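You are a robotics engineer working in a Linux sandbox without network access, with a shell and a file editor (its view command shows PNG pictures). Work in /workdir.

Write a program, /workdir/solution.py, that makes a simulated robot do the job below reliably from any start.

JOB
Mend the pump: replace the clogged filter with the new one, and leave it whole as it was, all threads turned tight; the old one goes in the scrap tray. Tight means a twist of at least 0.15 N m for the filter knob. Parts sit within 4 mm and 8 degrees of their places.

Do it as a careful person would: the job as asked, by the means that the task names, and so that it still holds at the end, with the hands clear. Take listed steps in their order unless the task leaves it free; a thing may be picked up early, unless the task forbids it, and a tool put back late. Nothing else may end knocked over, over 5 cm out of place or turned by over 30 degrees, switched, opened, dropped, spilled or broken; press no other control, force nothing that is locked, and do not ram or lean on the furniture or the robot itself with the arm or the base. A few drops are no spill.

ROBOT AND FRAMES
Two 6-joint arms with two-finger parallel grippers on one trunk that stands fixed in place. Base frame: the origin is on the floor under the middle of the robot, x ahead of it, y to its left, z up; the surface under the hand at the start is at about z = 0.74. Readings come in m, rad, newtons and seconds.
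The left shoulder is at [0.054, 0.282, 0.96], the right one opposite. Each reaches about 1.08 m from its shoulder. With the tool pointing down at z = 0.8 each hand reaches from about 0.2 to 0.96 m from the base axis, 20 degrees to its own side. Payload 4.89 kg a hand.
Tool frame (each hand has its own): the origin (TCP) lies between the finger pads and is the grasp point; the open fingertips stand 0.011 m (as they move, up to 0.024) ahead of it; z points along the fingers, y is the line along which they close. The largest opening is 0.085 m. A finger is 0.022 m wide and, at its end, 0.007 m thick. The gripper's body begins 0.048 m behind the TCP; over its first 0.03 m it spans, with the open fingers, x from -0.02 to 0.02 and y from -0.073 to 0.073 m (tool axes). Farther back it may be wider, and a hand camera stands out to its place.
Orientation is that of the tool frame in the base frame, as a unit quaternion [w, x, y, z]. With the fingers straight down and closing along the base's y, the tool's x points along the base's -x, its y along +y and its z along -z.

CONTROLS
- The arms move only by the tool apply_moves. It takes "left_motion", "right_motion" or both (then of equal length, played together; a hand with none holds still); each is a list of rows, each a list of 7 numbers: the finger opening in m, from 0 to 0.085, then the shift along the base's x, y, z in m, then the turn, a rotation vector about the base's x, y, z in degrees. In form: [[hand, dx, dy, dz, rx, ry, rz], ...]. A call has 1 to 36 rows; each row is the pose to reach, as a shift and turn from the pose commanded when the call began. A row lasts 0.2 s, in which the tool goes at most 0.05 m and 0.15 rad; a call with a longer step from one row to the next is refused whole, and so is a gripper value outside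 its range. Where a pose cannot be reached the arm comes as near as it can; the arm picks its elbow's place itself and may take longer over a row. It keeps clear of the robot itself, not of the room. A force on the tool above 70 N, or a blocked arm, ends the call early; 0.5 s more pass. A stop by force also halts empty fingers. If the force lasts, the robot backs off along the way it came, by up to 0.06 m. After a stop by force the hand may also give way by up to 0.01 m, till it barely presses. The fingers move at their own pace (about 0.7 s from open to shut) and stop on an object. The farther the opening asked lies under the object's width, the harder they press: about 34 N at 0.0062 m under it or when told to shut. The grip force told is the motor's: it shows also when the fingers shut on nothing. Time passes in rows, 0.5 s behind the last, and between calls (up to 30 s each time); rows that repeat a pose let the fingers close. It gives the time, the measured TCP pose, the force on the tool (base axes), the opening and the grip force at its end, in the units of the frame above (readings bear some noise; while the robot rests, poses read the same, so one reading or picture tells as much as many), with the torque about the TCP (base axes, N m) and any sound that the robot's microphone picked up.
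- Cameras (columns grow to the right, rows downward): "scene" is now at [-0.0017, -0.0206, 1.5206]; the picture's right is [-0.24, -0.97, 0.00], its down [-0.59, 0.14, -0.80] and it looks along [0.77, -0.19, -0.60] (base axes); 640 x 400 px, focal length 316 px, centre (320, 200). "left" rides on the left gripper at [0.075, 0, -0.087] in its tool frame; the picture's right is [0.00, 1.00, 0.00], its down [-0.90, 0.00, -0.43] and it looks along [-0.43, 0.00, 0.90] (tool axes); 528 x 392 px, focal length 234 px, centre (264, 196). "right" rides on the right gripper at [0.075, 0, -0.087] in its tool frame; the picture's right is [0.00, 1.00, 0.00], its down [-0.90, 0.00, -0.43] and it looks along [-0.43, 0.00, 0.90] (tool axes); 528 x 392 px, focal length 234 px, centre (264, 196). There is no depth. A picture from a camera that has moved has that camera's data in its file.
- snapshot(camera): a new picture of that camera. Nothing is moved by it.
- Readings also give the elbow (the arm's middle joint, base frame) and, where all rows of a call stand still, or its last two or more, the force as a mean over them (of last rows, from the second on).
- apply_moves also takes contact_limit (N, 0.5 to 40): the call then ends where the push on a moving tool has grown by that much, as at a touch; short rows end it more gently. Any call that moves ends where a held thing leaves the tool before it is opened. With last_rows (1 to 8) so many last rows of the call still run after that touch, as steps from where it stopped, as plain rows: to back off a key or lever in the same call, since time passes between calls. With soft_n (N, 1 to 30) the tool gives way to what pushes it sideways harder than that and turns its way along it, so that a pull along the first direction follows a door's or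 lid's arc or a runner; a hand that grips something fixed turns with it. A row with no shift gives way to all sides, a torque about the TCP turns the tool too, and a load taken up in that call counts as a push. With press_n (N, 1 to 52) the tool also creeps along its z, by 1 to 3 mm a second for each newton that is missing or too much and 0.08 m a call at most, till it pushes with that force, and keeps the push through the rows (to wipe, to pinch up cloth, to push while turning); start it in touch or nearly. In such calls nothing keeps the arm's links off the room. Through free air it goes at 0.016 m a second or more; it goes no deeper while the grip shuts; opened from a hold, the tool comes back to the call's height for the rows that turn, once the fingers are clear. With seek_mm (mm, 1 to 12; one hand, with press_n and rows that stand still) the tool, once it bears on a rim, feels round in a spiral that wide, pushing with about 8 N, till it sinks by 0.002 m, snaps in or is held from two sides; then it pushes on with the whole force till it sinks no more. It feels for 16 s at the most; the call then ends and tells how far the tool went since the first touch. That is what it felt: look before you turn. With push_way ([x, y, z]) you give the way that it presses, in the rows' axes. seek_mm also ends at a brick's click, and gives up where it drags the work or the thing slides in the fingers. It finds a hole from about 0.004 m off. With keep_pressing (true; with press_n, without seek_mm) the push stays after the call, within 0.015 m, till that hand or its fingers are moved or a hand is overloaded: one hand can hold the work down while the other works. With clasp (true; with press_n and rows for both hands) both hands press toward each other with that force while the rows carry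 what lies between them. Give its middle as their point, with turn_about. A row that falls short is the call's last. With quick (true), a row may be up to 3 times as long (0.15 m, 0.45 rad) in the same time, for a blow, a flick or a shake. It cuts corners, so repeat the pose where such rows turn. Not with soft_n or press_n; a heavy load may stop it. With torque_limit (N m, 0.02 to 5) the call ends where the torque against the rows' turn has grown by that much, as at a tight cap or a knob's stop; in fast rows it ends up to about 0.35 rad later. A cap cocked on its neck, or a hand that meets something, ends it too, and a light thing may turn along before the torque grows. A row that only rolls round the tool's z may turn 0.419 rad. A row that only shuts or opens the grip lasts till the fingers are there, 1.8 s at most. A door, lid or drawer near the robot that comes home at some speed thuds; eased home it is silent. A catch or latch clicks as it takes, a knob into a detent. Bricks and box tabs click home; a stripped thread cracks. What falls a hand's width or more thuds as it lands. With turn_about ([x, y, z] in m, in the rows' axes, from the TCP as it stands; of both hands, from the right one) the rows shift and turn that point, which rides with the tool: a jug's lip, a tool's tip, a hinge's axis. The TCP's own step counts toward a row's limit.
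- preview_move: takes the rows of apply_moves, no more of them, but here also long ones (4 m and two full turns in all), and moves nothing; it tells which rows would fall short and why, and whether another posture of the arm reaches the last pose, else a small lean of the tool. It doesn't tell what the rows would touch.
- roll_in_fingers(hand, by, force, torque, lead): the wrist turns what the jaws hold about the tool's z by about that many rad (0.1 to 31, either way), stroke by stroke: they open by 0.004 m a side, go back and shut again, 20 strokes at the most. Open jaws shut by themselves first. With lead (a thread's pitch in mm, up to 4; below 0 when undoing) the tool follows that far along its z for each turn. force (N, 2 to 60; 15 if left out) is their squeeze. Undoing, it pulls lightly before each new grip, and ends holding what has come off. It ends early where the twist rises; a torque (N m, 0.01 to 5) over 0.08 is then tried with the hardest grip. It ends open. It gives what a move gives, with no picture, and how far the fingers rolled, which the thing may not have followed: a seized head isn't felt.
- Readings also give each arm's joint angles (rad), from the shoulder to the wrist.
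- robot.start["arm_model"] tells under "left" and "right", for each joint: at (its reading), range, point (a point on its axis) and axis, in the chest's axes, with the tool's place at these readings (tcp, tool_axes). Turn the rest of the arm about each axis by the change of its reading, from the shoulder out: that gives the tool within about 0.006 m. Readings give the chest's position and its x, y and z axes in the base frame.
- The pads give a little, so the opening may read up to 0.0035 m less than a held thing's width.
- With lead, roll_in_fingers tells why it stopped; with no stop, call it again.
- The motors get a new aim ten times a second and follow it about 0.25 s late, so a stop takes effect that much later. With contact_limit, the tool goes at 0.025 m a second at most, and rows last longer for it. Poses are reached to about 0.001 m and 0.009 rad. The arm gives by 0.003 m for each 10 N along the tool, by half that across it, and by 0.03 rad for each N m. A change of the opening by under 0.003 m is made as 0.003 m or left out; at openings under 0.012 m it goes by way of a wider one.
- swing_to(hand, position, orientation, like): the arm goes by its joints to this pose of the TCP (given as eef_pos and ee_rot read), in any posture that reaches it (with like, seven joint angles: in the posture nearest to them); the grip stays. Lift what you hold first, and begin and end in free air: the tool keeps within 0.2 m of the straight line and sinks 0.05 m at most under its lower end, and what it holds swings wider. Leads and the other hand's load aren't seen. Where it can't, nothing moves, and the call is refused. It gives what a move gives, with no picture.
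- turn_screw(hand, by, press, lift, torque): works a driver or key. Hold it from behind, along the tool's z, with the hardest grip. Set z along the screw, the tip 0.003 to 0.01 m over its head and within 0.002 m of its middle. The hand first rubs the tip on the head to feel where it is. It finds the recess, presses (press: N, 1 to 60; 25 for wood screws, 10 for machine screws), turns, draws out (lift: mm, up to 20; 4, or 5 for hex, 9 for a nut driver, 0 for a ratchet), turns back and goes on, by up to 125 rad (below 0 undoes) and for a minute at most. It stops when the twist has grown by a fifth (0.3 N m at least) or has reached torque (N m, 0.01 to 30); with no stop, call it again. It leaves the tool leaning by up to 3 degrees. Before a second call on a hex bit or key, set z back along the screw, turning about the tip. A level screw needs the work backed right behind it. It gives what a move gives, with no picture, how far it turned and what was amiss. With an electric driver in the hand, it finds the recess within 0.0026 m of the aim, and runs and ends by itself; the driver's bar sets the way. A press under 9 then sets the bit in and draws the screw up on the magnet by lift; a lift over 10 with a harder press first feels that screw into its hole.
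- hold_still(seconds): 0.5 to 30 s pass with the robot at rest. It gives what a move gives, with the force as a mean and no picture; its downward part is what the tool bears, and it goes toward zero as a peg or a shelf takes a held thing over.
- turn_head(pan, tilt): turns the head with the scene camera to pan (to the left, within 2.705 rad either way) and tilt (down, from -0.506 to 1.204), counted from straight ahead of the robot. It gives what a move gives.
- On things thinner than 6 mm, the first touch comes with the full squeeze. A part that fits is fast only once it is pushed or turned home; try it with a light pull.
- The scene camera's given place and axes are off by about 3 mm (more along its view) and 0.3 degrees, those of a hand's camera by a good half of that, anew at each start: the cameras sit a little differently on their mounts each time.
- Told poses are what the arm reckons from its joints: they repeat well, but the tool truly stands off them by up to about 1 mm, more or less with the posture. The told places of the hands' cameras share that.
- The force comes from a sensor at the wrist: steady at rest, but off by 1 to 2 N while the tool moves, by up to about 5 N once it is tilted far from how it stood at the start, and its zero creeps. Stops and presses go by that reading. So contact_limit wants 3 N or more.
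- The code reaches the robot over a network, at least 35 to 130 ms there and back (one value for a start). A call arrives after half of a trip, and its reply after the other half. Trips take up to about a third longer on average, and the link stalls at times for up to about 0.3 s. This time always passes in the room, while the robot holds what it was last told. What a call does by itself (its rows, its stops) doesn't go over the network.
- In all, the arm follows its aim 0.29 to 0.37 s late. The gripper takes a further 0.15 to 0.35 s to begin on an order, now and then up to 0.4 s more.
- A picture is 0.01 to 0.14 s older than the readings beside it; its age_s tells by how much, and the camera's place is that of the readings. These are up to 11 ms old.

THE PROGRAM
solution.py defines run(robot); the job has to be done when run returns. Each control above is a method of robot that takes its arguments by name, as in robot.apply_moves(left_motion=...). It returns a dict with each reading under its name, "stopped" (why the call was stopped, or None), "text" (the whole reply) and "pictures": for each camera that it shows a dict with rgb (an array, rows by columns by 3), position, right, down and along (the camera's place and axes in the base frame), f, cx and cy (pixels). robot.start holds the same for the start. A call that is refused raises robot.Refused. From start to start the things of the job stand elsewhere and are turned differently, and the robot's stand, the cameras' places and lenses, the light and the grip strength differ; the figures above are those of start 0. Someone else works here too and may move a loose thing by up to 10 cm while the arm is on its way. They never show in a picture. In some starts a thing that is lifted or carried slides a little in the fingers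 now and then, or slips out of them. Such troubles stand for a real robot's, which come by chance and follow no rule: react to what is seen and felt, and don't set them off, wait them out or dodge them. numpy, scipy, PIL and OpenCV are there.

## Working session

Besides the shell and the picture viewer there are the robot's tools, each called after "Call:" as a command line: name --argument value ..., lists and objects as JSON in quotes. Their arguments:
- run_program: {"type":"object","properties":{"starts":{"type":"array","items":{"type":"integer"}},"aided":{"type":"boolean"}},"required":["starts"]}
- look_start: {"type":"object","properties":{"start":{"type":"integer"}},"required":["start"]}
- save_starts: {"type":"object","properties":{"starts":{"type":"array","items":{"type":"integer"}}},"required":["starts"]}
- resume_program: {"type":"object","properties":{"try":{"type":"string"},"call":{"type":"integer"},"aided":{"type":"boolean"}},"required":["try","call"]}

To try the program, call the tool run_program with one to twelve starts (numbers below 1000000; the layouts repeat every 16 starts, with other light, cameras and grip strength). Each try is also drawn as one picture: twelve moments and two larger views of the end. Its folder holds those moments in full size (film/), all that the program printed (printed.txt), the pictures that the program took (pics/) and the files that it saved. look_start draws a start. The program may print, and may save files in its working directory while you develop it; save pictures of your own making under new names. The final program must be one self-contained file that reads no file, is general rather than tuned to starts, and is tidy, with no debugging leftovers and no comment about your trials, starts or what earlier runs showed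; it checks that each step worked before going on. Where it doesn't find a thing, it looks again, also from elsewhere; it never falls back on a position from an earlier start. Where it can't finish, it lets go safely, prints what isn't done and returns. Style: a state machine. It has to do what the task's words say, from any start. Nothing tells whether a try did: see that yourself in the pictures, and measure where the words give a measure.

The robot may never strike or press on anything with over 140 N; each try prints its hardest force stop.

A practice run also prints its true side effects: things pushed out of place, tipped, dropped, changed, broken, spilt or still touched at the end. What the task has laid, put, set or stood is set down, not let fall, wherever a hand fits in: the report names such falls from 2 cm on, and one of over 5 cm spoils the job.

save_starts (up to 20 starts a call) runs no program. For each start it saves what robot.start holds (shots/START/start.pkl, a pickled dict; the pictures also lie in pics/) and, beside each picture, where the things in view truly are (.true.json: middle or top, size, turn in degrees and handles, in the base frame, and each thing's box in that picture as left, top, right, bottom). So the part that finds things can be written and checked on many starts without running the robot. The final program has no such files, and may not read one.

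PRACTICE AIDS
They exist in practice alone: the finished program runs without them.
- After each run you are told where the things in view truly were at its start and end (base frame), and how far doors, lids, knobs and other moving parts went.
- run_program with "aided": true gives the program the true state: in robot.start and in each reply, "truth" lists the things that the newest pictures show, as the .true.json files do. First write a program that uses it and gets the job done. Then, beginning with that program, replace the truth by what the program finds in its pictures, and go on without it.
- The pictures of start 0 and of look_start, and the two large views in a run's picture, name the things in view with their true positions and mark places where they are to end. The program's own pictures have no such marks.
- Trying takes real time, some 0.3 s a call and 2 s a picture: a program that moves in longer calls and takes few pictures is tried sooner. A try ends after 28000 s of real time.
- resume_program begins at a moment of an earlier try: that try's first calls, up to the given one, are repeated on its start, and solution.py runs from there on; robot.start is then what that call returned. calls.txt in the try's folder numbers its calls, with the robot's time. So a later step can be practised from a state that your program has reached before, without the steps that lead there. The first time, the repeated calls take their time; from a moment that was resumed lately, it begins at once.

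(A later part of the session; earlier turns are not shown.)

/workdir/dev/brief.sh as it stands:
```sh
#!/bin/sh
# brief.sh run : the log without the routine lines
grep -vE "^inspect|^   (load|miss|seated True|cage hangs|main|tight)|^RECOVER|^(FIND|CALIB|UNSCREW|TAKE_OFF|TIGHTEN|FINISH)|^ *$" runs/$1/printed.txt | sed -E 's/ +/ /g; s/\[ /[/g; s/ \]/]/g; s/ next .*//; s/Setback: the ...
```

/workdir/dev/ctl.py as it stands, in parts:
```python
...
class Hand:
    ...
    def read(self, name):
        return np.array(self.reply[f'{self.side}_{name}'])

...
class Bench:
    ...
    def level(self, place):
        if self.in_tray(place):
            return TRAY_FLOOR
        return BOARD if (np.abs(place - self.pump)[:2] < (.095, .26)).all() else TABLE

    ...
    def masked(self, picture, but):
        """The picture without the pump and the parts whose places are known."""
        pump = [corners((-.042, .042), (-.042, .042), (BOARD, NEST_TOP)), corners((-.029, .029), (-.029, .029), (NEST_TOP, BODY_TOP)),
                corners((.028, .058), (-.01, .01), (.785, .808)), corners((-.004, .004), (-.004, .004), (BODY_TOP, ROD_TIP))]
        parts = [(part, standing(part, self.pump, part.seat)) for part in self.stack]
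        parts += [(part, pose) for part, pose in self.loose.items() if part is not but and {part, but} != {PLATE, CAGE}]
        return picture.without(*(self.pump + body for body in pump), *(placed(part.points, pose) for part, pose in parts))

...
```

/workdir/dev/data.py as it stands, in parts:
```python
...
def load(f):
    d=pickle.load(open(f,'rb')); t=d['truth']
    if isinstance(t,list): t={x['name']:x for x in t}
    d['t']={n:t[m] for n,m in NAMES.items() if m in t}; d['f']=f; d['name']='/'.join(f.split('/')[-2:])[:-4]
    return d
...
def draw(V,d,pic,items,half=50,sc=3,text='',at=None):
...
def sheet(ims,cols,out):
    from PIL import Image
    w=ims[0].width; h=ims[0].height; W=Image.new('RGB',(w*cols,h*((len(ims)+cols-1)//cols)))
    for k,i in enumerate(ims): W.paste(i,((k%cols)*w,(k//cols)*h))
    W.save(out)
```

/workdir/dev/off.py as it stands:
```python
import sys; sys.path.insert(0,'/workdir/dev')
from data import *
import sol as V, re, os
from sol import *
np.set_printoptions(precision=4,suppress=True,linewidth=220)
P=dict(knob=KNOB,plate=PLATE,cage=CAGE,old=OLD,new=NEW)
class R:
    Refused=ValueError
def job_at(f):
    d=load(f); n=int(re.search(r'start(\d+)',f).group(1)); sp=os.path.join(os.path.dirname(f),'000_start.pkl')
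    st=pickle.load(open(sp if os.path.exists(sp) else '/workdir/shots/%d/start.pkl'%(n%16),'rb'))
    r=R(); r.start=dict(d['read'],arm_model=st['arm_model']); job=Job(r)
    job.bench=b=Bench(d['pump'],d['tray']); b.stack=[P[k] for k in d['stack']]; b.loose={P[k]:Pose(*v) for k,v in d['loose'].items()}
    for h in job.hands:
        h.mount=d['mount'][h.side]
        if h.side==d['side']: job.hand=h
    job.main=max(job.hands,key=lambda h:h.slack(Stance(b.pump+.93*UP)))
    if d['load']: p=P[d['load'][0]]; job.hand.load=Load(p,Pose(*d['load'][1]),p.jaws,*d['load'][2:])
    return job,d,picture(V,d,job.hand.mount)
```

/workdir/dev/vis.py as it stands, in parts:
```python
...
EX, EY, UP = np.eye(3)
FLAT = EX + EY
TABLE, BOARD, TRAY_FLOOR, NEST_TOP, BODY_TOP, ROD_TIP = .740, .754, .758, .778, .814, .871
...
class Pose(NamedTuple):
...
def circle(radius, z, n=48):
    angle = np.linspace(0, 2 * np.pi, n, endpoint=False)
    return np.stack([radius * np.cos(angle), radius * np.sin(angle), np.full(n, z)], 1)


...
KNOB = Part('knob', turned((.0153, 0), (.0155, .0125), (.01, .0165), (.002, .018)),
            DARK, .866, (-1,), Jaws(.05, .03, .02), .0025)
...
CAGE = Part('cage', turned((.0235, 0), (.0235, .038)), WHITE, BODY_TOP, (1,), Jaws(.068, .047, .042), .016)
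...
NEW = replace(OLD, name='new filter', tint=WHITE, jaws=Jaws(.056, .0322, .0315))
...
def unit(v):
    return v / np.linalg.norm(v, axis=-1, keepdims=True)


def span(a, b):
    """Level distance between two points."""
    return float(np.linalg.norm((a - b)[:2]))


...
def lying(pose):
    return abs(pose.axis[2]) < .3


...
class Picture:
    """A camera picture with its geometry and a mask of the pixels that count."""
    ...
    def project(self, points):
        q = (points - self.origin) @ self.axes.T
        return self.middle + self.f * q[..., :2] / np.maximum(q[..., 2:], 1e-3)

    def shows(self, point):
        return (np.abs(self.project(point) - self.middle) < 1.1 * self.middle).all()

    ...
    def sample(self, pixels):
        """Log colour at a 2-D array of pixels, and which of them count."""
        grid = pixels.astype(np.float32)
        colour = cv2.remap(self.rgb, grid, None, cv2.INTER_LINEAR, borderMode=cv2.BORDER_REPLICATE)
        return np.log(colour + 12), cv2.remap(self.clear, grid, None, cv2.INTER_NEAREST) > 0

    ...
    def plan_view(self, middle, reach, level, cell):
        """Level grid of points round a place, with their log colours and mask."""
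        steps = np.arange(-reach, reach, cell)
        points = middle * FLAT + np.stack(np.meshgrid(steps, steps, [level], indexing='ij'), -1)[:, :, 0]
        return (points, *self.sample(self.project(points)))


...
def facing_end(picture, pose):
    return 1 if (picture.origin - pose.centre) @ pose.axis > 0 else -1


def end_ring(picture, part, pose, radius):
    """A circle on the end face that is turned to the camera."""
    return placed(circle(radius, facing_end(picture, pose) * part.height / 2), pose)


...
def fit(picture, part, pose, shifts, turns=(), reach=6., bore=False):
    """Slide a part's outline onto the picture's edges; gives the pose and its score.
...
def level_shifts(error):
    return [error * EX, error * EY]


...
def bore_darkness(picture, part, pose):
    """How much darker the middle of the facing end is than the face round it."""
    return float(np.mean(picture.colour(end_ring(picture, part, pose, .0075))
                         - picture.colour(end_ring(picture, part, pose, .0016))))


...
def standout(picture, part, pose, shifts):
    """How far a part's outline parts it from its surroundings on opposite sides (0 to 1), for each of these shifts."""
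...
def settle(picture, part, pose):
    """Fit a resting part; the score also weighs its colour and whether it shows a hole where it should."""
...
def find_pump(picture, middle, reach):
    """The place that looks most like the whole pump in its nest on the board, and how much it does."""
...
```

View /tmp/a.png

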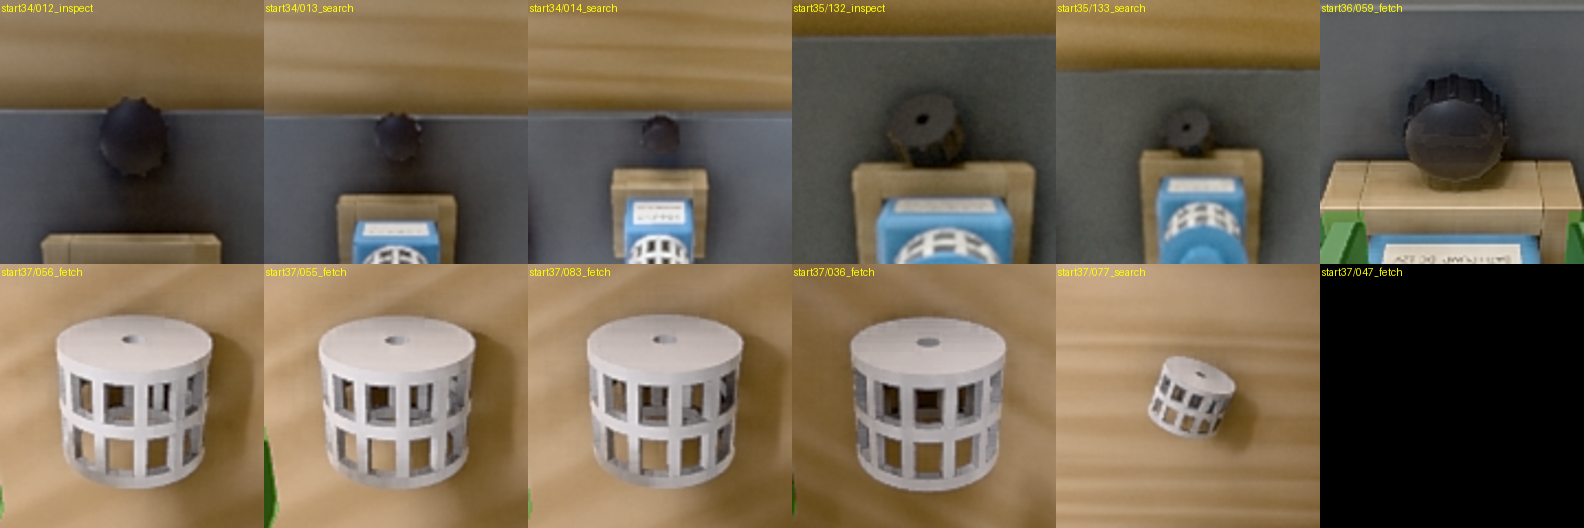

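```bash
cd /workdir && dev/brief.sh 021_start34 | awk '/FIT end plate/{f=1} f' | head -50 | cut -c1-110; cat > /tmp/v5.py <<'E'
import sys; sys.path.insert(0,'/workdir/dev')
from off import *
import glob
for f in sorted(glob.glob('/workdir/runs/021_start3[57]/*_fetch.pkl')+glob.glob('/workdir/runs/021_start3[57]/*_search.pkl')+glob.glob('/workdir/runs/020_start2[078]/*_fetch.pkl')):
    job,d,pic=job_at(f)
    if CAGE not in job.bench.loose or d['load'] or 'cage' not in d['t']: continue
    pose=job.bench.loose[CAGE]; t=d['t']['cage']
    if span(pose.centre,np.array(t['centre']))>.004 or not pic.shows(pose.centre): continue
    pic=job.bench.masked(pic,CAGE)
    po,sc=fit(pic,CAGE,pose,level_shifts(.01)+[.001*UP],[.4*UP]*lying(pose))
    ring=np.vstack([end_ring(pic,CAGE,po,r) for r in (.009,.014,.019)]); col,seen=pic.sample(pic.project(ring)[None]); 
    sight=unit(pic.origin-po.centre)
    print(d['name'][4:],t['tilt'],po.axis.round(1),'face',facing_end(pic,po),'cos %.2f'%abs(sight@po.axis),'fit %.2f'%sc,'so %.2f'%standout(pic,CAGE,po,np.zeros((1,3)))[0],'bore %.2f'%bore_darkness(pic,CAGE,po),'std %.2f'%col[seen][:,2].std(), 'dist %.2f'%np.linalg.norm(pic.origin-po.centre))
E
python /tmp/v5.py 2>&1 | head -70
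```

```text
FIT end plate
FETCH 
 sight p56 knob 0.59 [0.708 -0.175 0.763] [0. 0. 1.] err [61.2 -145.8 0.] tilt 0
 sight p57 knob 0.77 [0.648 -0.03 0.763] [0. 0. 1.] err [1.4 -1.3 0.] tilt 0
 sight p58 knob 0.57 [0.699 -0.164 0.77] [-0.65 0.76 0.] err [51.7 -134.9 6.5] tilt 0
 sight p59 knob 0.39 [0.83 -0.048 0.77] [-0.73 -0.68 0.] err [182.6 -19. 6.5] tilt 0
!! knob is not where it was
SEARCH knob
 sight p61 knob 0.64 [0.651 -0.028 0.763] [0. 0. 1.] err [3.9 1. 0.] tilt 0
 sight p62 knob 0.78 [0.638 -0.029 0.77] [-1. 0.03 0.] err [-9. 0.2 6.5] tilt 0
FETCH 
 sight p64 knob 0.44 [0.647 -0.023 0.77] [-0.01 -1. 0.] err [-0.3 5.8 6.5] tilt 0
!! knob is not where it was
SEARCH knob
 sight p66 knob 0.57 [0.827 -0.033 0.77] [0.9 0.43 0.] err [179.7 -3.7 6.5] tilt 0
 sight p67 knob 0.78 [0.638 -0.029 0.77] [-1. 0.05 0.] err [-8.7 -0.3 6.5] tilt 0
FETCH 
 sight p69 knob 0.43 [0.658 -0.027 0.763] [0. 0. 1.] err [11. 1.8 0.] tilt 0
!! knob is not where it was
SEARCH knob
 sight p71 knob 0.59 [0.715 -0.263 0.77] [-0.41 -0.91 0.] err [68. -233.5 6.5] tilt 0
 sight p72 knob 0.48 [0.643 -0.029 0.77] [1. -0.03 0.] err [-3.6 0.2 6.5] tilt 0
 sight p73 knob 0.69 [0.649 -0.007 0.77] [0.76 0.64 0.] err [1.6 21.6 6.5] tilt 0
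FETCH 
 sight p75 knob 0.33 [0.728 -0.155 0.77] [-0.08 1. 0.] err [81.3 -126.3 6.5] tilt 0
!! knob is not where it was
SEARCH knob
 sight p77 knob 0.55 [0.709 -0.258 0.77] [-0.84 -0.55 0.] err [62.5 -228.6 6.5] tilt 0
 sight p78 knob 0.58 [0.638 -0.029 0.77] [-1. -0.02 0.] err [-8.9 -0.1 6.5] tilt 0
 sight p79 knob 0.63 [0.649 -0.008 0.77] [0.82 0.58 0.] err [1.6 20.5 6.5] tilt 0
 sight p80 knob 0.53 [0.638 -0.013 0.77] [0.1 1. 0.] err [-8.7 16.4 6.5] tilt 0
 sight p81 knob 0.77 [0.648 -0.042 0.77] [-0.07 -1. 0.] err [1.3 -12.8 6.5] tilt 0
FETCH 
 sight p83 knob 0.64 [0.649 -0.031 0.763] [0. 0. 1.] err [1.6 -2. 0.] tilt 0
 sight p84 knob 0.48 [0.719 -0.166 0.763] [0. 0. 1.] err [72.1 -136.9 0.] tilt 0
!! knob is not where it was
SEARCH knob
 sight p86 knob 0.54 [0.825 -0.051 0.77] [0.86 -0.51 0.] err [178.1 -22. 6.5] tilt 0
 sight p87 knob 0.62 [0.754 -0.149 0.77] [0.12 0.99 0.] err [107.1 -120.3 6.5] tilt 0
 sight p88 knob 0.62 [0.645 -0.01 0.77] [-0.83 -0.55 0.] err [-1.9 19. 6.5] tilt 0
 sight p89 knob 0.50 [0.638 -0.013 0.77] [0.1 1. 0.] err [-8.7 16.3 6.5] tilt 0
 sight p90 knob 0.57 [0.648 -0.042 0.77] [-0.07 -1. 0.] err [1.2 -13. 6.5] tilt 0
 sight p91 knob 0.76 [0.646 -0.035 0.763] [0. 0. -1.] err [-1.1 -6. 0.] tilt 0
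FETCH 
 sight p93 knob 0.34 [0.675 -0.025 0.77] [-0.98 -0.2 0.] err [28.5 3.7 6.5] tilt 0
!! knob is not where it was
SEARCH knob
 sight p95 knob 0.55 [0.827 -0.032 0.77] [0.91 0.42 0.] err [179.5 -3.2 6.5] tilt 0
 sight p96 knob 0.52 [0.759 -0.152 0.77] [-0.18 -0.98 0.] err [112. -123.1 6.5] tilt 0
 sight p97 knob 0.66 [0.821 0.046 0.77] [-1. -0.02 0.] err [174. 74.6 6.5] tilt 0
Traceback (most recent call last):
  File "/tmp/v5.py", line 10, in <module>
    po,sc=fit(pic,CAGE,pose,level_shifts(.01)+[.001*UP],[.4*UP]*lying(pose))
                                                        ~~~~~~~^~~~~~~~~~~~
TypeError: can't multiply sequence by non-int of type 'numpy.bool'
```

```bash
cd /workdir && sed -i 's/\*lying(pose))/*int(lying(pose)))/' /tmp/v5.py && python /tmp/v5.py 2>&1 | cut -c1-140 | awk '{k=$1; sub(/\/.*/,"",k); key=k $2 $(NF); if(c[key]++<3) print}' | head -50; cat > /tmp/v6.py <<'E'
import sys; sys.path.insert(0,'/workdir/dev')
from off import *
import glob
ims=[]
for r,n,k in [(34,56,'knob'),(34,57,'knob'),(34,64,'knob'),(34,69,'knob'),(34,83,'knob'),(34,93,'knob')]:
    f=glob.glob('/workdir/runs/021_start%d/%03d_*.pkl'%(r,n))[0]
    job,d,pic=job_at(f); c=np.array(d['t'][k]['centre']); t=Pose(c,UP)
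    ims.append(draw(V,d,pic,[(KNOB,t)],70,1.9,at=c)); print(settle(pic,KNOB,t)[1],standout(pic,KNOB,t,np.zeros((1,3))))
sheet(ims,6,'/tmp/a.png')
E
python /tmp/v6.py
```

```text
numpy/_core/_methods.py:222: RuntimeWarning: 
  ret = _var(a, axis=axis, dtype=dtype, out=out, ddof=ddof,
numpy/_core/_methods.py:180: RuntimeWarning: 
  arrmean = um.true_divide(arrmean, div, out=arrmean,
numpy/_core/_methods.py:214: RuntimeWarning: 
  ret = ret.dtype.type(ret / rcount)
start20/034_fetch 0 [0. 0. 1.] face 1 cos 0.92 fit 0.40 so 0.95 bore 0.16 std 0.14 dist 0.19
start20/035_fetch 0 [0. 0. 1.] face 1 cos 0.88 fit 0.54 so 0.68 bore -0.00 std 0.23 dist 0.15
start20/036_fetch 0 [0. 0. 1.] face 1 cos 0.87 fit 0.77 so 0.61 bore -0.08 std 0.29 dist 0.15
start27/033_fetch 0 [0. 0. 1.] face 1 cos 0.90 fit 0.96 so 0.86 bore 0.69 std 0.01 dist 0.16
start27/034_fetch 0 [0. 0. 1.] face 1 cos 0.81 fit 0.94 so 0.90 bore 0.63 std 0.05 dist 0.13
start27/035_fetch 0 [0. 0. 1.] face 1 cos 0.81 fit 0.95 so 0.82 bore 0.58 std 0.09 dist 0.13
start28/037_fetch 0 [0. 0. 1.] face 1 cos 0.90 fit 0.95 so 0.89 bore 1.28 std 0.01 dist 0.17
start28/038_fetch 0 [0. 0. 1.] face 1 cos 0.81 fit 0.94 so 0.74 bore 1.25 std 0.05 dist 0.13
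start28/039_fetch 0 [0. 0. 1.] face 1 cos 0.81 fit 0.93 so 0.51 bore 1.14 std 0.13 dist 0.13
start35/019_search 180 [ 0.  0. -1.] face -1 cos 0.99 fit 0.93 so 1.00 bore -0.01 std 0.28 dist 0.36
start35/020_search 180 [ 0.  0. -1.] face -1 cos 0.87 fit 0.95 so 0.99 bore 0.14 std 0.24 dist 0.41
start35/031_fetch 180 [ 0.  0. -1.] face -1 cos 0.67 fit 0.93 so 0.93 bore 0.00 std 0.50 dist 0.22
start35/032_fetch 180 [ 0.  0. -1.] face -1 cos 0.61 fit 0.28 so 0.00 bore -0.20 std nan dist 0.24
start35/033_fetch 180 [ 0.  0. -1.] face -1 cos 0.47 fit 0.00 so 0.00 bore 0.01 std nan dist 0.22
start35/034_fetch 180 [ 0.  0. -1.] face -1 cos 0.47 fit 0.00 so 0.00 bore -0.01 std nan dist 0.22
start35/037_search 180 [ 0.  0. -1.] face -1 cos 0.99 fit 0.94 so 1.00 bore -0.12 std 0.27 dist 0.36
start35/039_fetch 180 [ 0.  0. -1.] face -1 cos 0.96 fit 0.97 so 1.00 bore -0.17 std 0.43 dist 0.15
start35/043_fetch 180 [ 0.  0. -1.] face -1 cos 0.45 fit 0.34 so 0.15 bore -0.00 std nan dist 0.32
start35/047_fetch 180 [ 0.  0. -1.] face -1 cos 0.46 fit 0.37 so 0.20 bore 0.01 std nan dist 0.32
start35/054_fetch 180 [ 0.  0. -1.] face -1 cos 0.90 fit 0.93 so 0.99 bore 0.29 std 0.44 dist 0.17
start35/055_fetch 180 [0. 0. 1.] face 1 cos 0.82 fit 0.89 so 0.96 bore 0.45 std 0.57 dist 0.13
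start35/056_fetch 180 [0. 0. 1.] face 1 cos 0.82 fit 0.91 so 0.69 bore 0.47 std 0.53 dist 0.13
start37/036_fetch 90 [0.9 0.5 0. ] face -1 cos 0.46 fit 0.95 so 0.96 bore 0.43 std 0.09 dist 0.17
start37/040_fetch 0 [0. 0. 1.] face 1 cos 0.90 fit 0.90 so 0.92 bore 1.42 std 0.05 dist 0.17
start37/041_fetch 0 [0. 0. 1.] face 1 cos 0.82 fit 0.86 so 0.80 bore 1.41 std 0.07 dist 0.13
start37/042_fetch 0 [0. 0. 1.] face 1 cos 0.82 fit 0.83 so 0.47 bore 1.28 std 0.23 dist 0.13
start37/051_fetch 180 [ 0.  0. -1.] face -1 cos 0.90 fit 0.95 so 0.91 bore -0.14 std 0.39 dist 0.17
start37/055_fetch 90 [-0.9  0.5  0. ] face 1 cos 0.45 fit 0.81 so 0.46 bore 0.26 std 0.09 dist 0.17
start37/056_fetch 90 [-0.9  0.5  0. ] face 1 cos 0.45 fit 0.83 so 0.63 bore 0.20 std 0.10 dist 0.17
start37/060_fetch 180 [0. 0. 1.] face 1 cos 0.90 fit 0.97 so 0.90 bore -0.05 std 0.34 dist 0.17
start37/069_fetch 180 [0. 0. 1.] face 1 cos 0.90 fit 0.98 so 0.91 bore -0.10 std 0.33 dist 0.17
start37/074_fetch 90 [-0.9  0.5  0. ] face 1 cos 0.46 fit 0.84 so 0.36 bore 0.28 std 0.09 dist 0.16
start37/107_fetch 90 [-0.9  0.5  0. ] face 1 cos 0.46 fit 0.84 so 0.36 bore 0.18 std 0.08 dist 0.16
start37/116_fetch 90 [-0.9  0.5  0. ] face 1 cos 0.46 fit 0.83 so 0.38 bore 0.21 std 0.09 dist 0.16
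start37/144_fetch 0 [0. 0. 1.] face 1 cos 0.90 fit 0.94 so 0.96 bore 1.17 std 0.03 dist 0.17
start37/145_fetch 0 [0. 0. 1.] face 1 cos 0.82 fit 0.92 so 0.90 bore 1.15 std 0.06 dist 0.13
0.3520290064887811 [0.543]
0.8963454637935429 [0.5048]
0.40021394021613493 [0.4839]
0.3648807042242163 [0.5052]
0.740118296124477 [0.8022]
0.37101349294687114 [0.5849]
```

View /tmp/a.png

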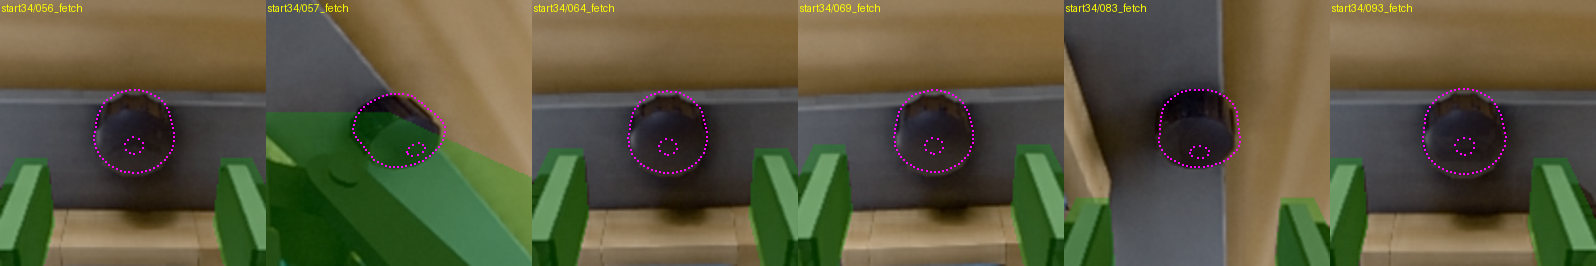

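```bash
cd /workdir && cat > /tmp/v7.py <<'E'
import sys; sys.path.insert(0,'/workdir/dev')
from off import *
import glob
from PIL import Image
def darkening(picture, before, middle, reach):
    cell = .002
    (points, now, seen), (_, then, seen_then) = (p.plan_view(middle, reach, BOARD + KNOB.height * .6, cell) for p in (picture, before))
    seen = (seen & seen_then).astype(np.float32)
    change = np.mean(then - now, axis=-1)
    change = np.clip(change - np.median(change[seen > 0]), 0, .3) * seen
    near, far = (cv2.GaussianBlur(change, (0, 0), s / cell) / np.maximum(cv2.GaussianBlur(seen, (0, 0), s / cell), .6) for s in (.008, .025))
    return points, near - far, change
ims=[]
for r in sorted(glob.glob('/workdir/runs/021_*'))+['/workdir/runs/020_start24']:
    j0,d0,p0=job_at(r+'/008_search.pkl'); j0.bench.loose[NEW]=Pose(np.array(d0['t']['new']['centre']),UP); ref=j0.bench.masked(p0,KNOB); n=0
    for f in sorted(glob.glob(r+'/*_search.pkl'))[1:]:
        job,d,pic=job_at(f)
        if np.linalg.norm(pic.origin-p0.origin)>.01: continue
        b=job.bench; pts,m,ch=darkening(b.masked(pic,KNOB),ref,b.pump,.27)
        q=np.abs(pts-b.pump); m=m*(q[...,0]<.1)*(q[...,1]<.265)*(q[...,:2].max(-1)>.045)
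        i=np.unravel_index(m.argmax(),m.shape); c=np.array(d['t']['knob']['centre']); on=b.level(c)==BOARD and span(c,b.pump)>.02
        n+=1
        if n<5 or on and n%3==0:
            print(d['name'][4:],on,'%.3f'%m.max(),((pts[i]-c)[:2]*1e3).round(1) if on else (pts[i]-b.pump)[:2].round(3), [k for k in ('old','new','cage','plate') if k not in d['stack'] and k not in d['loose']])
            if on and n<4 or m.max()>.06 and not on: ims.append(Image.fromarray((ch[60:200]/.3*255).astype(np.uint8)).convert('RGB'))
sheet(ims[:18],6,'/tmp/a.png')
E
python /tmp/v7.py; python - <<'E'
import json,glob,numpy as np
seen={}
for n in range(16):
    T={}
    for f in glob.glob('/workdir/shots/%d/pics/*.true.json'%n):
        j=json.load(open(f)); j=j if isinstance(j,list) else j.get('things',j)
        for t in j: T[t['name']]=t
    p=np.array(T['filter knob']['centre'])
    print(n,p[:2],[(k,(np.array(t['centre'])-p)[:2].round(2).tolist(),np.round(t.get('size',[]),2).tolist()) for k,t in T.items() if not any(w in k for w in('filter','pump','tray','board')) and 'centre' in t])
E
```

```text
start32/013_search False 0.079 [-0.034 -0.186] []
start32/028_search False 0.107 [-0.03  -0.048] ['old']
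start32/065_search False 0.141 [-0.05   0.022] ['plate']
start32/080_search False 0.117 [ 0.058 -0.172] []
start33/017_search False 0.115 [-0.08   0.088] ['cage', 'plate']
start33/023_search False 0.118 [-0.036  0.058] ['cage', 'plate']
start33/025_search False 0.137 [-0.05  0.03] ['plate']
start33/031_search False 0.145 [-0.052  0.03 ] ['old']
start34/013_search True 0.122 [ 2.3 -7. ] []
start34/029_search True 0.116 [ 4.3 14.9] ['old']
start34/061_search True 0.126 [ 2.7 -7. ] []
start34/066_search True 0.127 [ 2.7 -5.3] []
start34/077_search True 0.128 [  92.5 -155.1] []
start34/101_search True 0.126 [ 2.6 -7.2] []
start35/017_search False 0.102 [-0.1    0.064] ['cage', 'plate']
start35/019_search False 0.104 [-0.1    0.068] ['plate']
start35/037_search False 0.123 [-0.038  0.046] ['new']
start35/133_search True 0.123 [ 7.2 28.1] []
start35/142_search True 0.119 [  63.3 -146.1] []
start36/022_search False 0.144 [-0.048 -0.034] ['cage']
start36/057_search True 0.137 [-8.9  6. ] []
start37/022_search False 0.087 [-0.034 -0.2  ] ['cage']
start37/045_search False 0.116 [ 0.01  -0.164] ['cage']
start37/076_search False 0.125 [ 0.056 -0.17 ] ['cage']
start37/085_search False 0.124 [ 0.01  -0.164] ['cage']
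start24/024_search False 0.095 [-0.1    0.108] ['old']
start24/028_search False 0.095 [-0.1    0.108] ['old']
start24/034_search False 0.097 [-0.034 -0.198] ['old']
start24/038_search False 0.092 [-0.1    0.108] ['old']
0 [ 0.781 -0.03 ] []
1 [ 0.781 -0.03 ] [('small yellow t-shirt', [0.12, -0.42], [])]
2 [ 0.731 -0.03 ] []
3 [ 0.831 -0.03 ] []
4 [0.781 0.07 ] [('small yellow t-shirt', [0.12, -0.42], [])]
5 [ 0.731 -0.03 ] [('small yellow t-shirt', [0.12, -0.42], [])]
6 [0.831 0.02 ] []
7 [0.781 0.02 ] []
8 [0.831 0.02 ] []
9 [ 0.781 -0.03 ] []
10 [ 0.731 -0.03 ] []
11 [0.781 0.12 ] [('small yellow t-shirt', [0.12, -0.42], [])]
12 [0.781 0.02 ] []
13 [ 0.781 -0.03 ] []
14 [ 0.831 -0.03 ] []
15 [0.731 0.02 ] []
```

View /tmp/a.png

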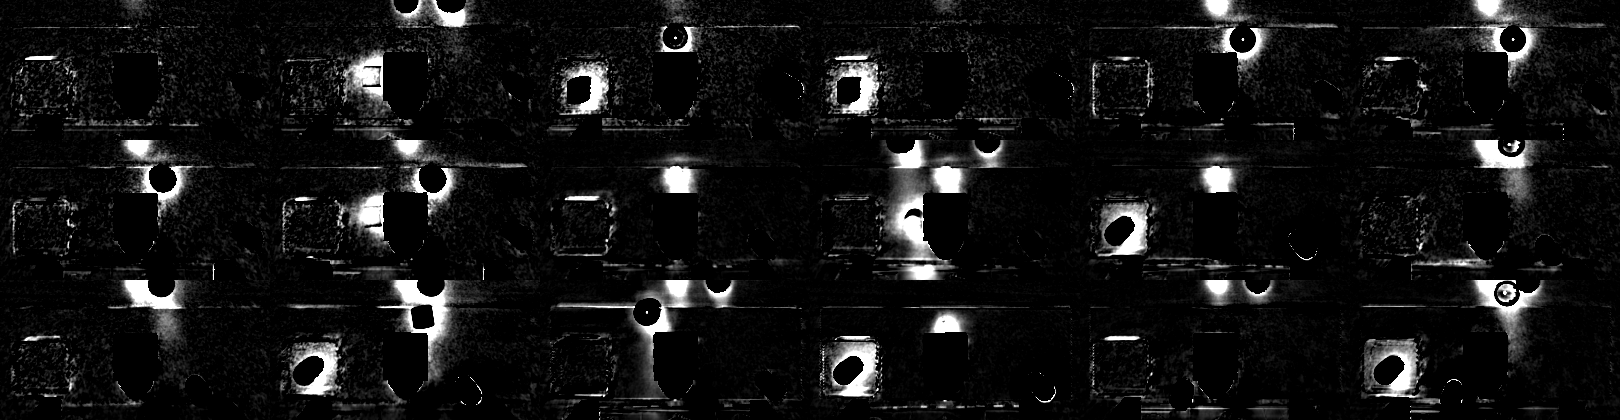

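```bash
cd /workdir && cat > /tmp/v7.py <<'E'
import sys; sys.path.insert(0,'/workdir/dev')
from off import *
import glob
from PIL import Image
def darkening(picture, before, middle, reach,top,s1):
    cell = .002
    (points, now, seen), (_, then, seen_then) = (p.plan_view(middle, reach, BOARD + KNOB.height * .6, cell) for p in (picture, before))
    seen = (seen & seen_then).astype(np.float32)
    change = np.mean(then - now, axis=-1)
    change = np.clip(change - np.median(change[seen > 0]), 0, top) * seen
    near, far = (cv2.GaussianBlur(change, (0, 0), s / cell) / np.maximum(cv2.GaussianBlur(seen, (0, 0), s / cell), .8) for s in (s1, .03))
    return points, near - far, change,seen
ims=[]
for r in sorted(glob.glob('/workdir/runs/021_*')):
    j0,d0,p0=job_at(r+'/008_search.pkl'); j0.bench.loose[NEW]=Pose(np.array(d0['t']['new']['centre']),UP); ref=j0.bench.masked(p0,KNOB); n=0
    for f in sorted(glob.glob(r+'/*_search.pkl'))[1:]:
        job,d,pic=job_at(f)
        if np.linalg.norm(pic.origin-p0.origin)>.01 or 'knob' in d['loose'] or 'knob' in d['stack']: continue
        n+=1
        if n>3: continue
        b=job.bench; c=np.array(d['t']['knob']['centre']); on=b.level(c)==BOARD and span(c,b.pump)>.02; out=[]
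        for top,s1 in ((.45,.009),(.7,.009),(.7,.012)):
            pts,m,ch,seen=darkening(b.masked(pic,KNOB),ref,b.pump,.27,top,s1)
            q=np.abs(pts-b.pump); m=m*(q[...,0]<.1)*(q[...,1]<.265)*(q[...,:2].max(-1)>.045)*(np.abs(pts-b.tray)[...,:2].max(-1)>.06)
            i=np.unravel_index(m.argmax(),m.shape); out+=['%.3f'%m.max(),((pts[i]-c)[:2]*1e3).round(1) if on else (pts[i]-b.pump)[:2].round(3)]
        print(d['name'][4:],on,*out)
        if on and n<3:
            k=np.unravel_index(np.linalg.norm((pts-c)[...,:2],axis=-1).argmin(),m.shape); im=np.dstack([ch/.7*255]*3); im[seen==0]=(0,60,0); im[k]=(255,0,0); im[i]=(0,0,255)
            ims.append(Image.fromarray(im[k[0]-30:k[0]+30,k[1]-30:k[1]+30].astype(np.uint8)).resize((240,240),0))
sheet(ims[:18],6,'/tmp/a.png')
E
python /tmp/v7.py
```

```text
start32/013_search False 0.107 [-0.036 -0.186] 0.109 [-0.036 -0.184] 0.072 [-0.036 -0.186]
start32/080_search False 0.073 [-0.038 -0.178] 0.080 [-0.038 -0.178] 0.052 [-0.038 -0.18 ]
start34/013_search True 0.246 [30.3  7. ] 0.392 [6.3 5. ] 0.318 [8.3 5. ]
start34/061_search True 0.245 [6.7 3. ] 0.403 [6.7 3. ] 0.322 [8.7 5. ]
start34/066_search True 0.251 [30.7  4.7] 0.403 [8.7 4.7] 0.325 [10.7  4.7]
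start35/133_search True 0.226 [ 3.2 22.1] 0.291 [ 3.2 20.1] 0.221 [-0.8 18.1]
start35/138_search True 0.216 [-0.5 19.8] 0.260 [ 1.5 19.8] 0.202 [-2.5 17.8]
start35/142_search True 0.215 [ 1.3 21.9] 0.283 [ 1.3 19.9] 0.212 [-2.7 17.9]
start36/057_search True 0.295 [3.1 4. ] 0.429 [3.1 6. ] 0.346 [1.1 4. ]
```

View /tmp/a.png

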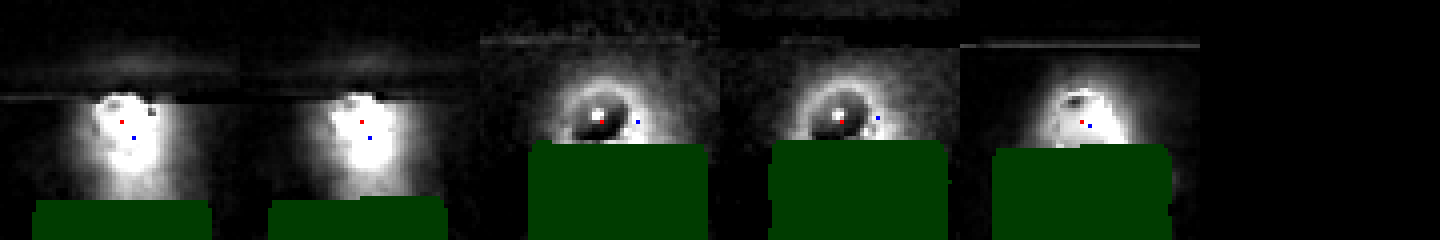

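```bash
cd /workdir && cat > /tmp/v8.py <<'E'
import sys; sys.path.insert(0,'/workdir/dev')
from off import *
import glob
from PIL import Image
def newcomer(picture, before, middle, reach):
    cell = .001
    (points, now, seen), (_, then, seen_then) = (p.plan_view(middle, reach, BOARD + KNOB.height * .6, cell) for p in (picture, before))
    seen = cv2.erode((seen & seen_then).astype(np.uint8), np.ones((5, 5)))
    def sharp(x): return np.hypot(*(cv2.Sobel(cv2.GaussianBlur(x.mean(-1), (0, 0), 1.), -1, *o) for o in ((0, 1), (1, 0)))) / 8
    e = np.clip(sharp(now) - cv2.dilate(sharp(then), np.ones((3, 3))), 0, .05) * seen
    y, x = np.mgrid[-24:25, -24:25] * cell; r = np.hypot(x, y)
    k = np.exp(-.5 * ((r - .014) / .003) ** 2); k2 = (r > .02) * (r < .0245) * 1.
    dark = np.clip(np.mean(then - now, axis=-1), 0, .5) * seen
    return points, cv2.filter2D(e, -1, k / k.sum()-.5*k2/k2.sum()), cv2.GaussianBlur(dark, (0, 0), 12), e, seen
ims=[]
for r in sorted(glob.glob('/workdir/runs/02[1-9]_*')):
    j0,d0,p0=job_at(r+'/008_search.pkl'); j0.bench.loose[NEW]=Pose(np.array(d0['t']['new']['centre']),UP); ref=j0.bench.masked(p0,KNOB); n=0
    for f in sorted(glob.glob(r+'/*_search.pkl'))[1:]:
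        job,d,pic=job_at(f)
        if np.linalg.norm(pic.origin-p0.origin)>.01 or 'knob' in d['loose'] or 'knob' in d['stack']: continue
        n+=1
        if n>3: continue
        b=job.bench; c=np.array(d['t']['knob']['centre']); on=b.level(c)==BOARD and span(c,b.pump)>.02; out=[]
        pts,ring,dark,e,seen=newcomer(b.masked(pic,KNOB),ref,b.pump,.27)
        q=np.abs(pts-b.pump); m=ring*dark**.5*(q[...,0]<.1)*(q[...,1]<.265)*(q[...,:2].max(-1)>.045)*(np.abs(pts-b.tray)[...,:2].max(-1)>.06)
        i=np.unravel_index(m.argmax(),m.shape); out+=['%.4f %.2f'%(ring[i],dark[i]),((pts[i]-c)[:2]*1e3).round(1) if on else (pts[i]-b.pump)[:2].round(3)]
        print(d['name'][4:],on,*out)
        if on and n<3:
            k=np.unravel_index(np.linalg.norm((pts-c)[...,:2],axis=-1).argmin(),m.shape); im=np.dstack([e/.05*255]*3); im[seen==0]=(0,60,0); im[k]=(255,0,0); im[i]=(0,0,255)
            ims.append(Image.fromarray(im[k[0]-40:k[0]+40,k[1]-40:k[1]+40].astype(np.uint8)).resize((240,240),0))
sheet(ims[:18],6,'/tmp/a.png')
E
python /tmp/v8.py
```

```text
start32/013_search False 0.0045 0.03 [ 0.046 -0.123]
start32/080_search False 0.0054 0.15 [-0.039 -0.161]
start34/013_search True 0.0215 0.44 [5.3 7. ]
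start34/061_search True 0.0206 0.45 [5.7 5. ]
start34/066_search True 0.0198 0.44 [5.7 6.7]
start35/133_search True 0.0188 0.29 [-9.8  8.1]
start35/138_search True 0.0173 0.32 [-10.5   7.8]
start35/142_search True 0.0195 0.29 [-11.7   6.9]
start36/057_search True 0.0186 0.35 [-5.9 10. ]
```

View /tmp/a.png

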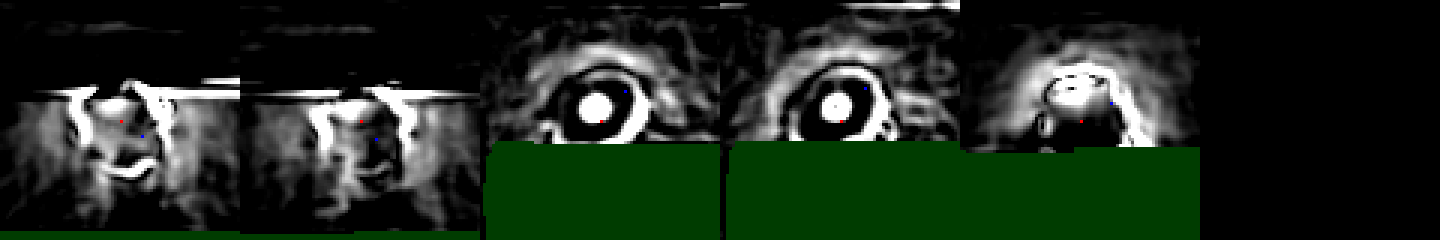

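```bash
cd /workdir && python - <<'E'
s=open('/tmp/v8.py').read()
a=s.index('    seen = cv2.erode'); b=s.index('ims=[]')
s=s[:a]+'''    seen = cv2.erode((seen & seen_then).astype(np.uint8), np.ones((3, 3)))
    change = cv2.GaussianBlur(np.mean(then - now, axis=-1), (0, 0), 1.)
    along_x, along_y = np.gradient(change) * seen
    rim = np.mean([np.roll(np.minimum(abs(x * along_x + y * along_y), .04), np.rint(np.array([x, y]) * -KNOB.radius*.95 / cell).astype(int), (0, 1))
                   for x, y, _ in circle(1, 0, 32)], axis=0)
    dark = cv2.GaussianBlur(np.clip(change, 0, .5) * seen, (0, 0), .012 / cell)
    return points, rim, dark, np.hypot(along_x,along_y), seen
'''+s[b:]
open('/tmp/v8.py','w').write(s)
E
python /tmp/v8.py
```

```text
start32/013_search False 0.0165 0.11 [-0.036 -0.183]
start32/080_search False 0.0207 0.16 [-0.041 -0.169]
start34/013_search True 0.0346 0.45 [8.3 3. ]
start34/061_search True 0.0359 0.46 [7.7 2. ]
start34/066_search True 0.0360 0.45 [7.7 1.7]
start35/133_search True 0.0320 0.26 [-6.8 -2.9]
start35/138_search True 0.0327 0.30 [-6.5 -2.2]
start35/142_search True 0.0311 0.29 [-7.7  8.9]
start36/057_search True 0.0297 0.37 [-2.9  3. ]
```

```bash
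cd /workdir && for v in "np.clip(abs(g)-0,0,.1)" "np.clip(abs(g-cv2.GaussianBlur(g,(0,0),3.)),0,.03)" "np.clip(abs(g)-cv2.GaussianBlur(abs(g),(0,0),4.),0,.03)" "np.clip(abs(g)-cv2.GaussianBlur(abs(g),(0,0),3.),0,.02)"; do python - "$v" <<'E'
import sys
s=open('/tmp/v8.py').read()
s=s.replace("np.minimum(abs(x * along_x + y * along_y), .04)","(lambda g: %s)((x * along_x + y * along_y).astype(np.float32))"%sys.argv[1]).replace("print(d['name'][4:],on,*out)","print(*out,end=' | ')")
print(sys.argv[1]); exec(s); print()
E
done
```

```text
np.clip(abs(g)-0,0,.1)
0.0284 0.09 [-0.044 -0.192] | 0.0367 0.16 [-0.041 -0.173] | 0.0583 0.41 [-0.7  1. ] | 0.0563 0.43 [1.7 1. ] | 0.0536 0.42 [ 1.7 -1.3] | 0.0500 0.26 [-5.8 -1.9] | 0.0491 0.30 [-6.5 -2.2] | 0.0491 0.26 [-6.7 -1.1] | 0.0420 0.37 [-2.9  3. ] | 
np.clip(abs(g-cv2.GaussianBlur(g,(0,0),3.)),0,.03)
0.0142 0.11 [-0.036 -0.183] | 0.0172 0.16 [-0.037 -0.196] | 0.0241 0.43 [2.3 2. ] | 0.0221 0.43 [1.7 1. ] | 0.0234 0.43 [2.7 0.7] | 0.0216 0.23 [-1.8  0.1] | 0.0211 0.30 [-6.5 -2.2] | 0.0196 0.26 [-6.7 -1.1] | 0.0188 0.36 [-2.9  1. ] | 
np.clip(abs(g)-cv2.GaussianBlur(abs(g),(0,0),4.),0,.03)
0.0080 0.09 [-0.044 -0.192] | 0.0110 0.15 [-0.042 -0.168] | 0.0169 0.42 [ 1.3 -1. ] | 0.0167 0.43 [1.7 1. ] | 0.0150 0.42 [ 1.7 -1.3] | 0.0143 0.26 [-5.8 -1.9] | 0.0151 0.30 [-6.5 -2.2] | 0.0152 0.26 [-6.7 -2.1] | 0.0125 0.36 [-1.9  3. ] | 
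np.clip(abs(g)-cv2.GaussianBlur(abs(g),(0,0),3.),0,.02)
0.0064 0.08 [-0.046 -0.191] | 0.0077 0.15 [-0.042 -0.168] | 0.0117 0.42 [ 1.3 -1. ] | 0.0118 0.43 [1.7 1. ] | 0.0106 0.43 [1.7 0.7] | 0.0101 0.26 [-5.8 -1.9] | 0.0113 0.30 [-6.5 -2.2] | 0.0110 0.26 [-6.7 -2.1] | 0.0090 0.36 [-1.9  3. ] | 
```

```bash
cd /workdir && cat > /tmp/v9.py <<'E'
import sys; sys.path.insert(0,'/workdir/dev')
from off import *
import glob
from PIL import Image, ImageDraw
ims=[]
for n in range(16):
    st=pickle.load(open('/workdir/shots/%d/start.pkl'%n,'rb')); pic=Picture(st['pictures']['scene'])
    p,_=find_pump(pic,.75*EX,.5)
    xs=np.arange(.35,-.6,-.005); ys=np.arange(.8,-.8,-.005)
    pts=p*FLAT+np.stack(np.meshgrid(xs,ys,[TABLE],indexing='ij'),-1)[:,:,0]
    im=Image.fromarray(cv2.remap(st['pictures']['scene']['rgb'],pic.project(pts).astype(np.float32),None,cv2.INTER_LINEAR)); D=ImageDraw.Draw(im)
    f=lambda x,y:((.8-y)/.005,(.35-x)/.005)
    D.line([f(-.4,.62),f(0,.62),f(0,.3),f(.11,.3),f(.11,-.3),f(0,-.3),f(0,-.62),f(-.4,-.62),f(-.4,.62)],fill=(255,0,255)); D.text((2,2),'%d %.2f'%(n,p[0]),fill=(255,255,0))
    ims.append(im)
sheet(ims,4,'/tmp/a.png')
E
python /tmp/v9.py
```

```text
(no output)
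```

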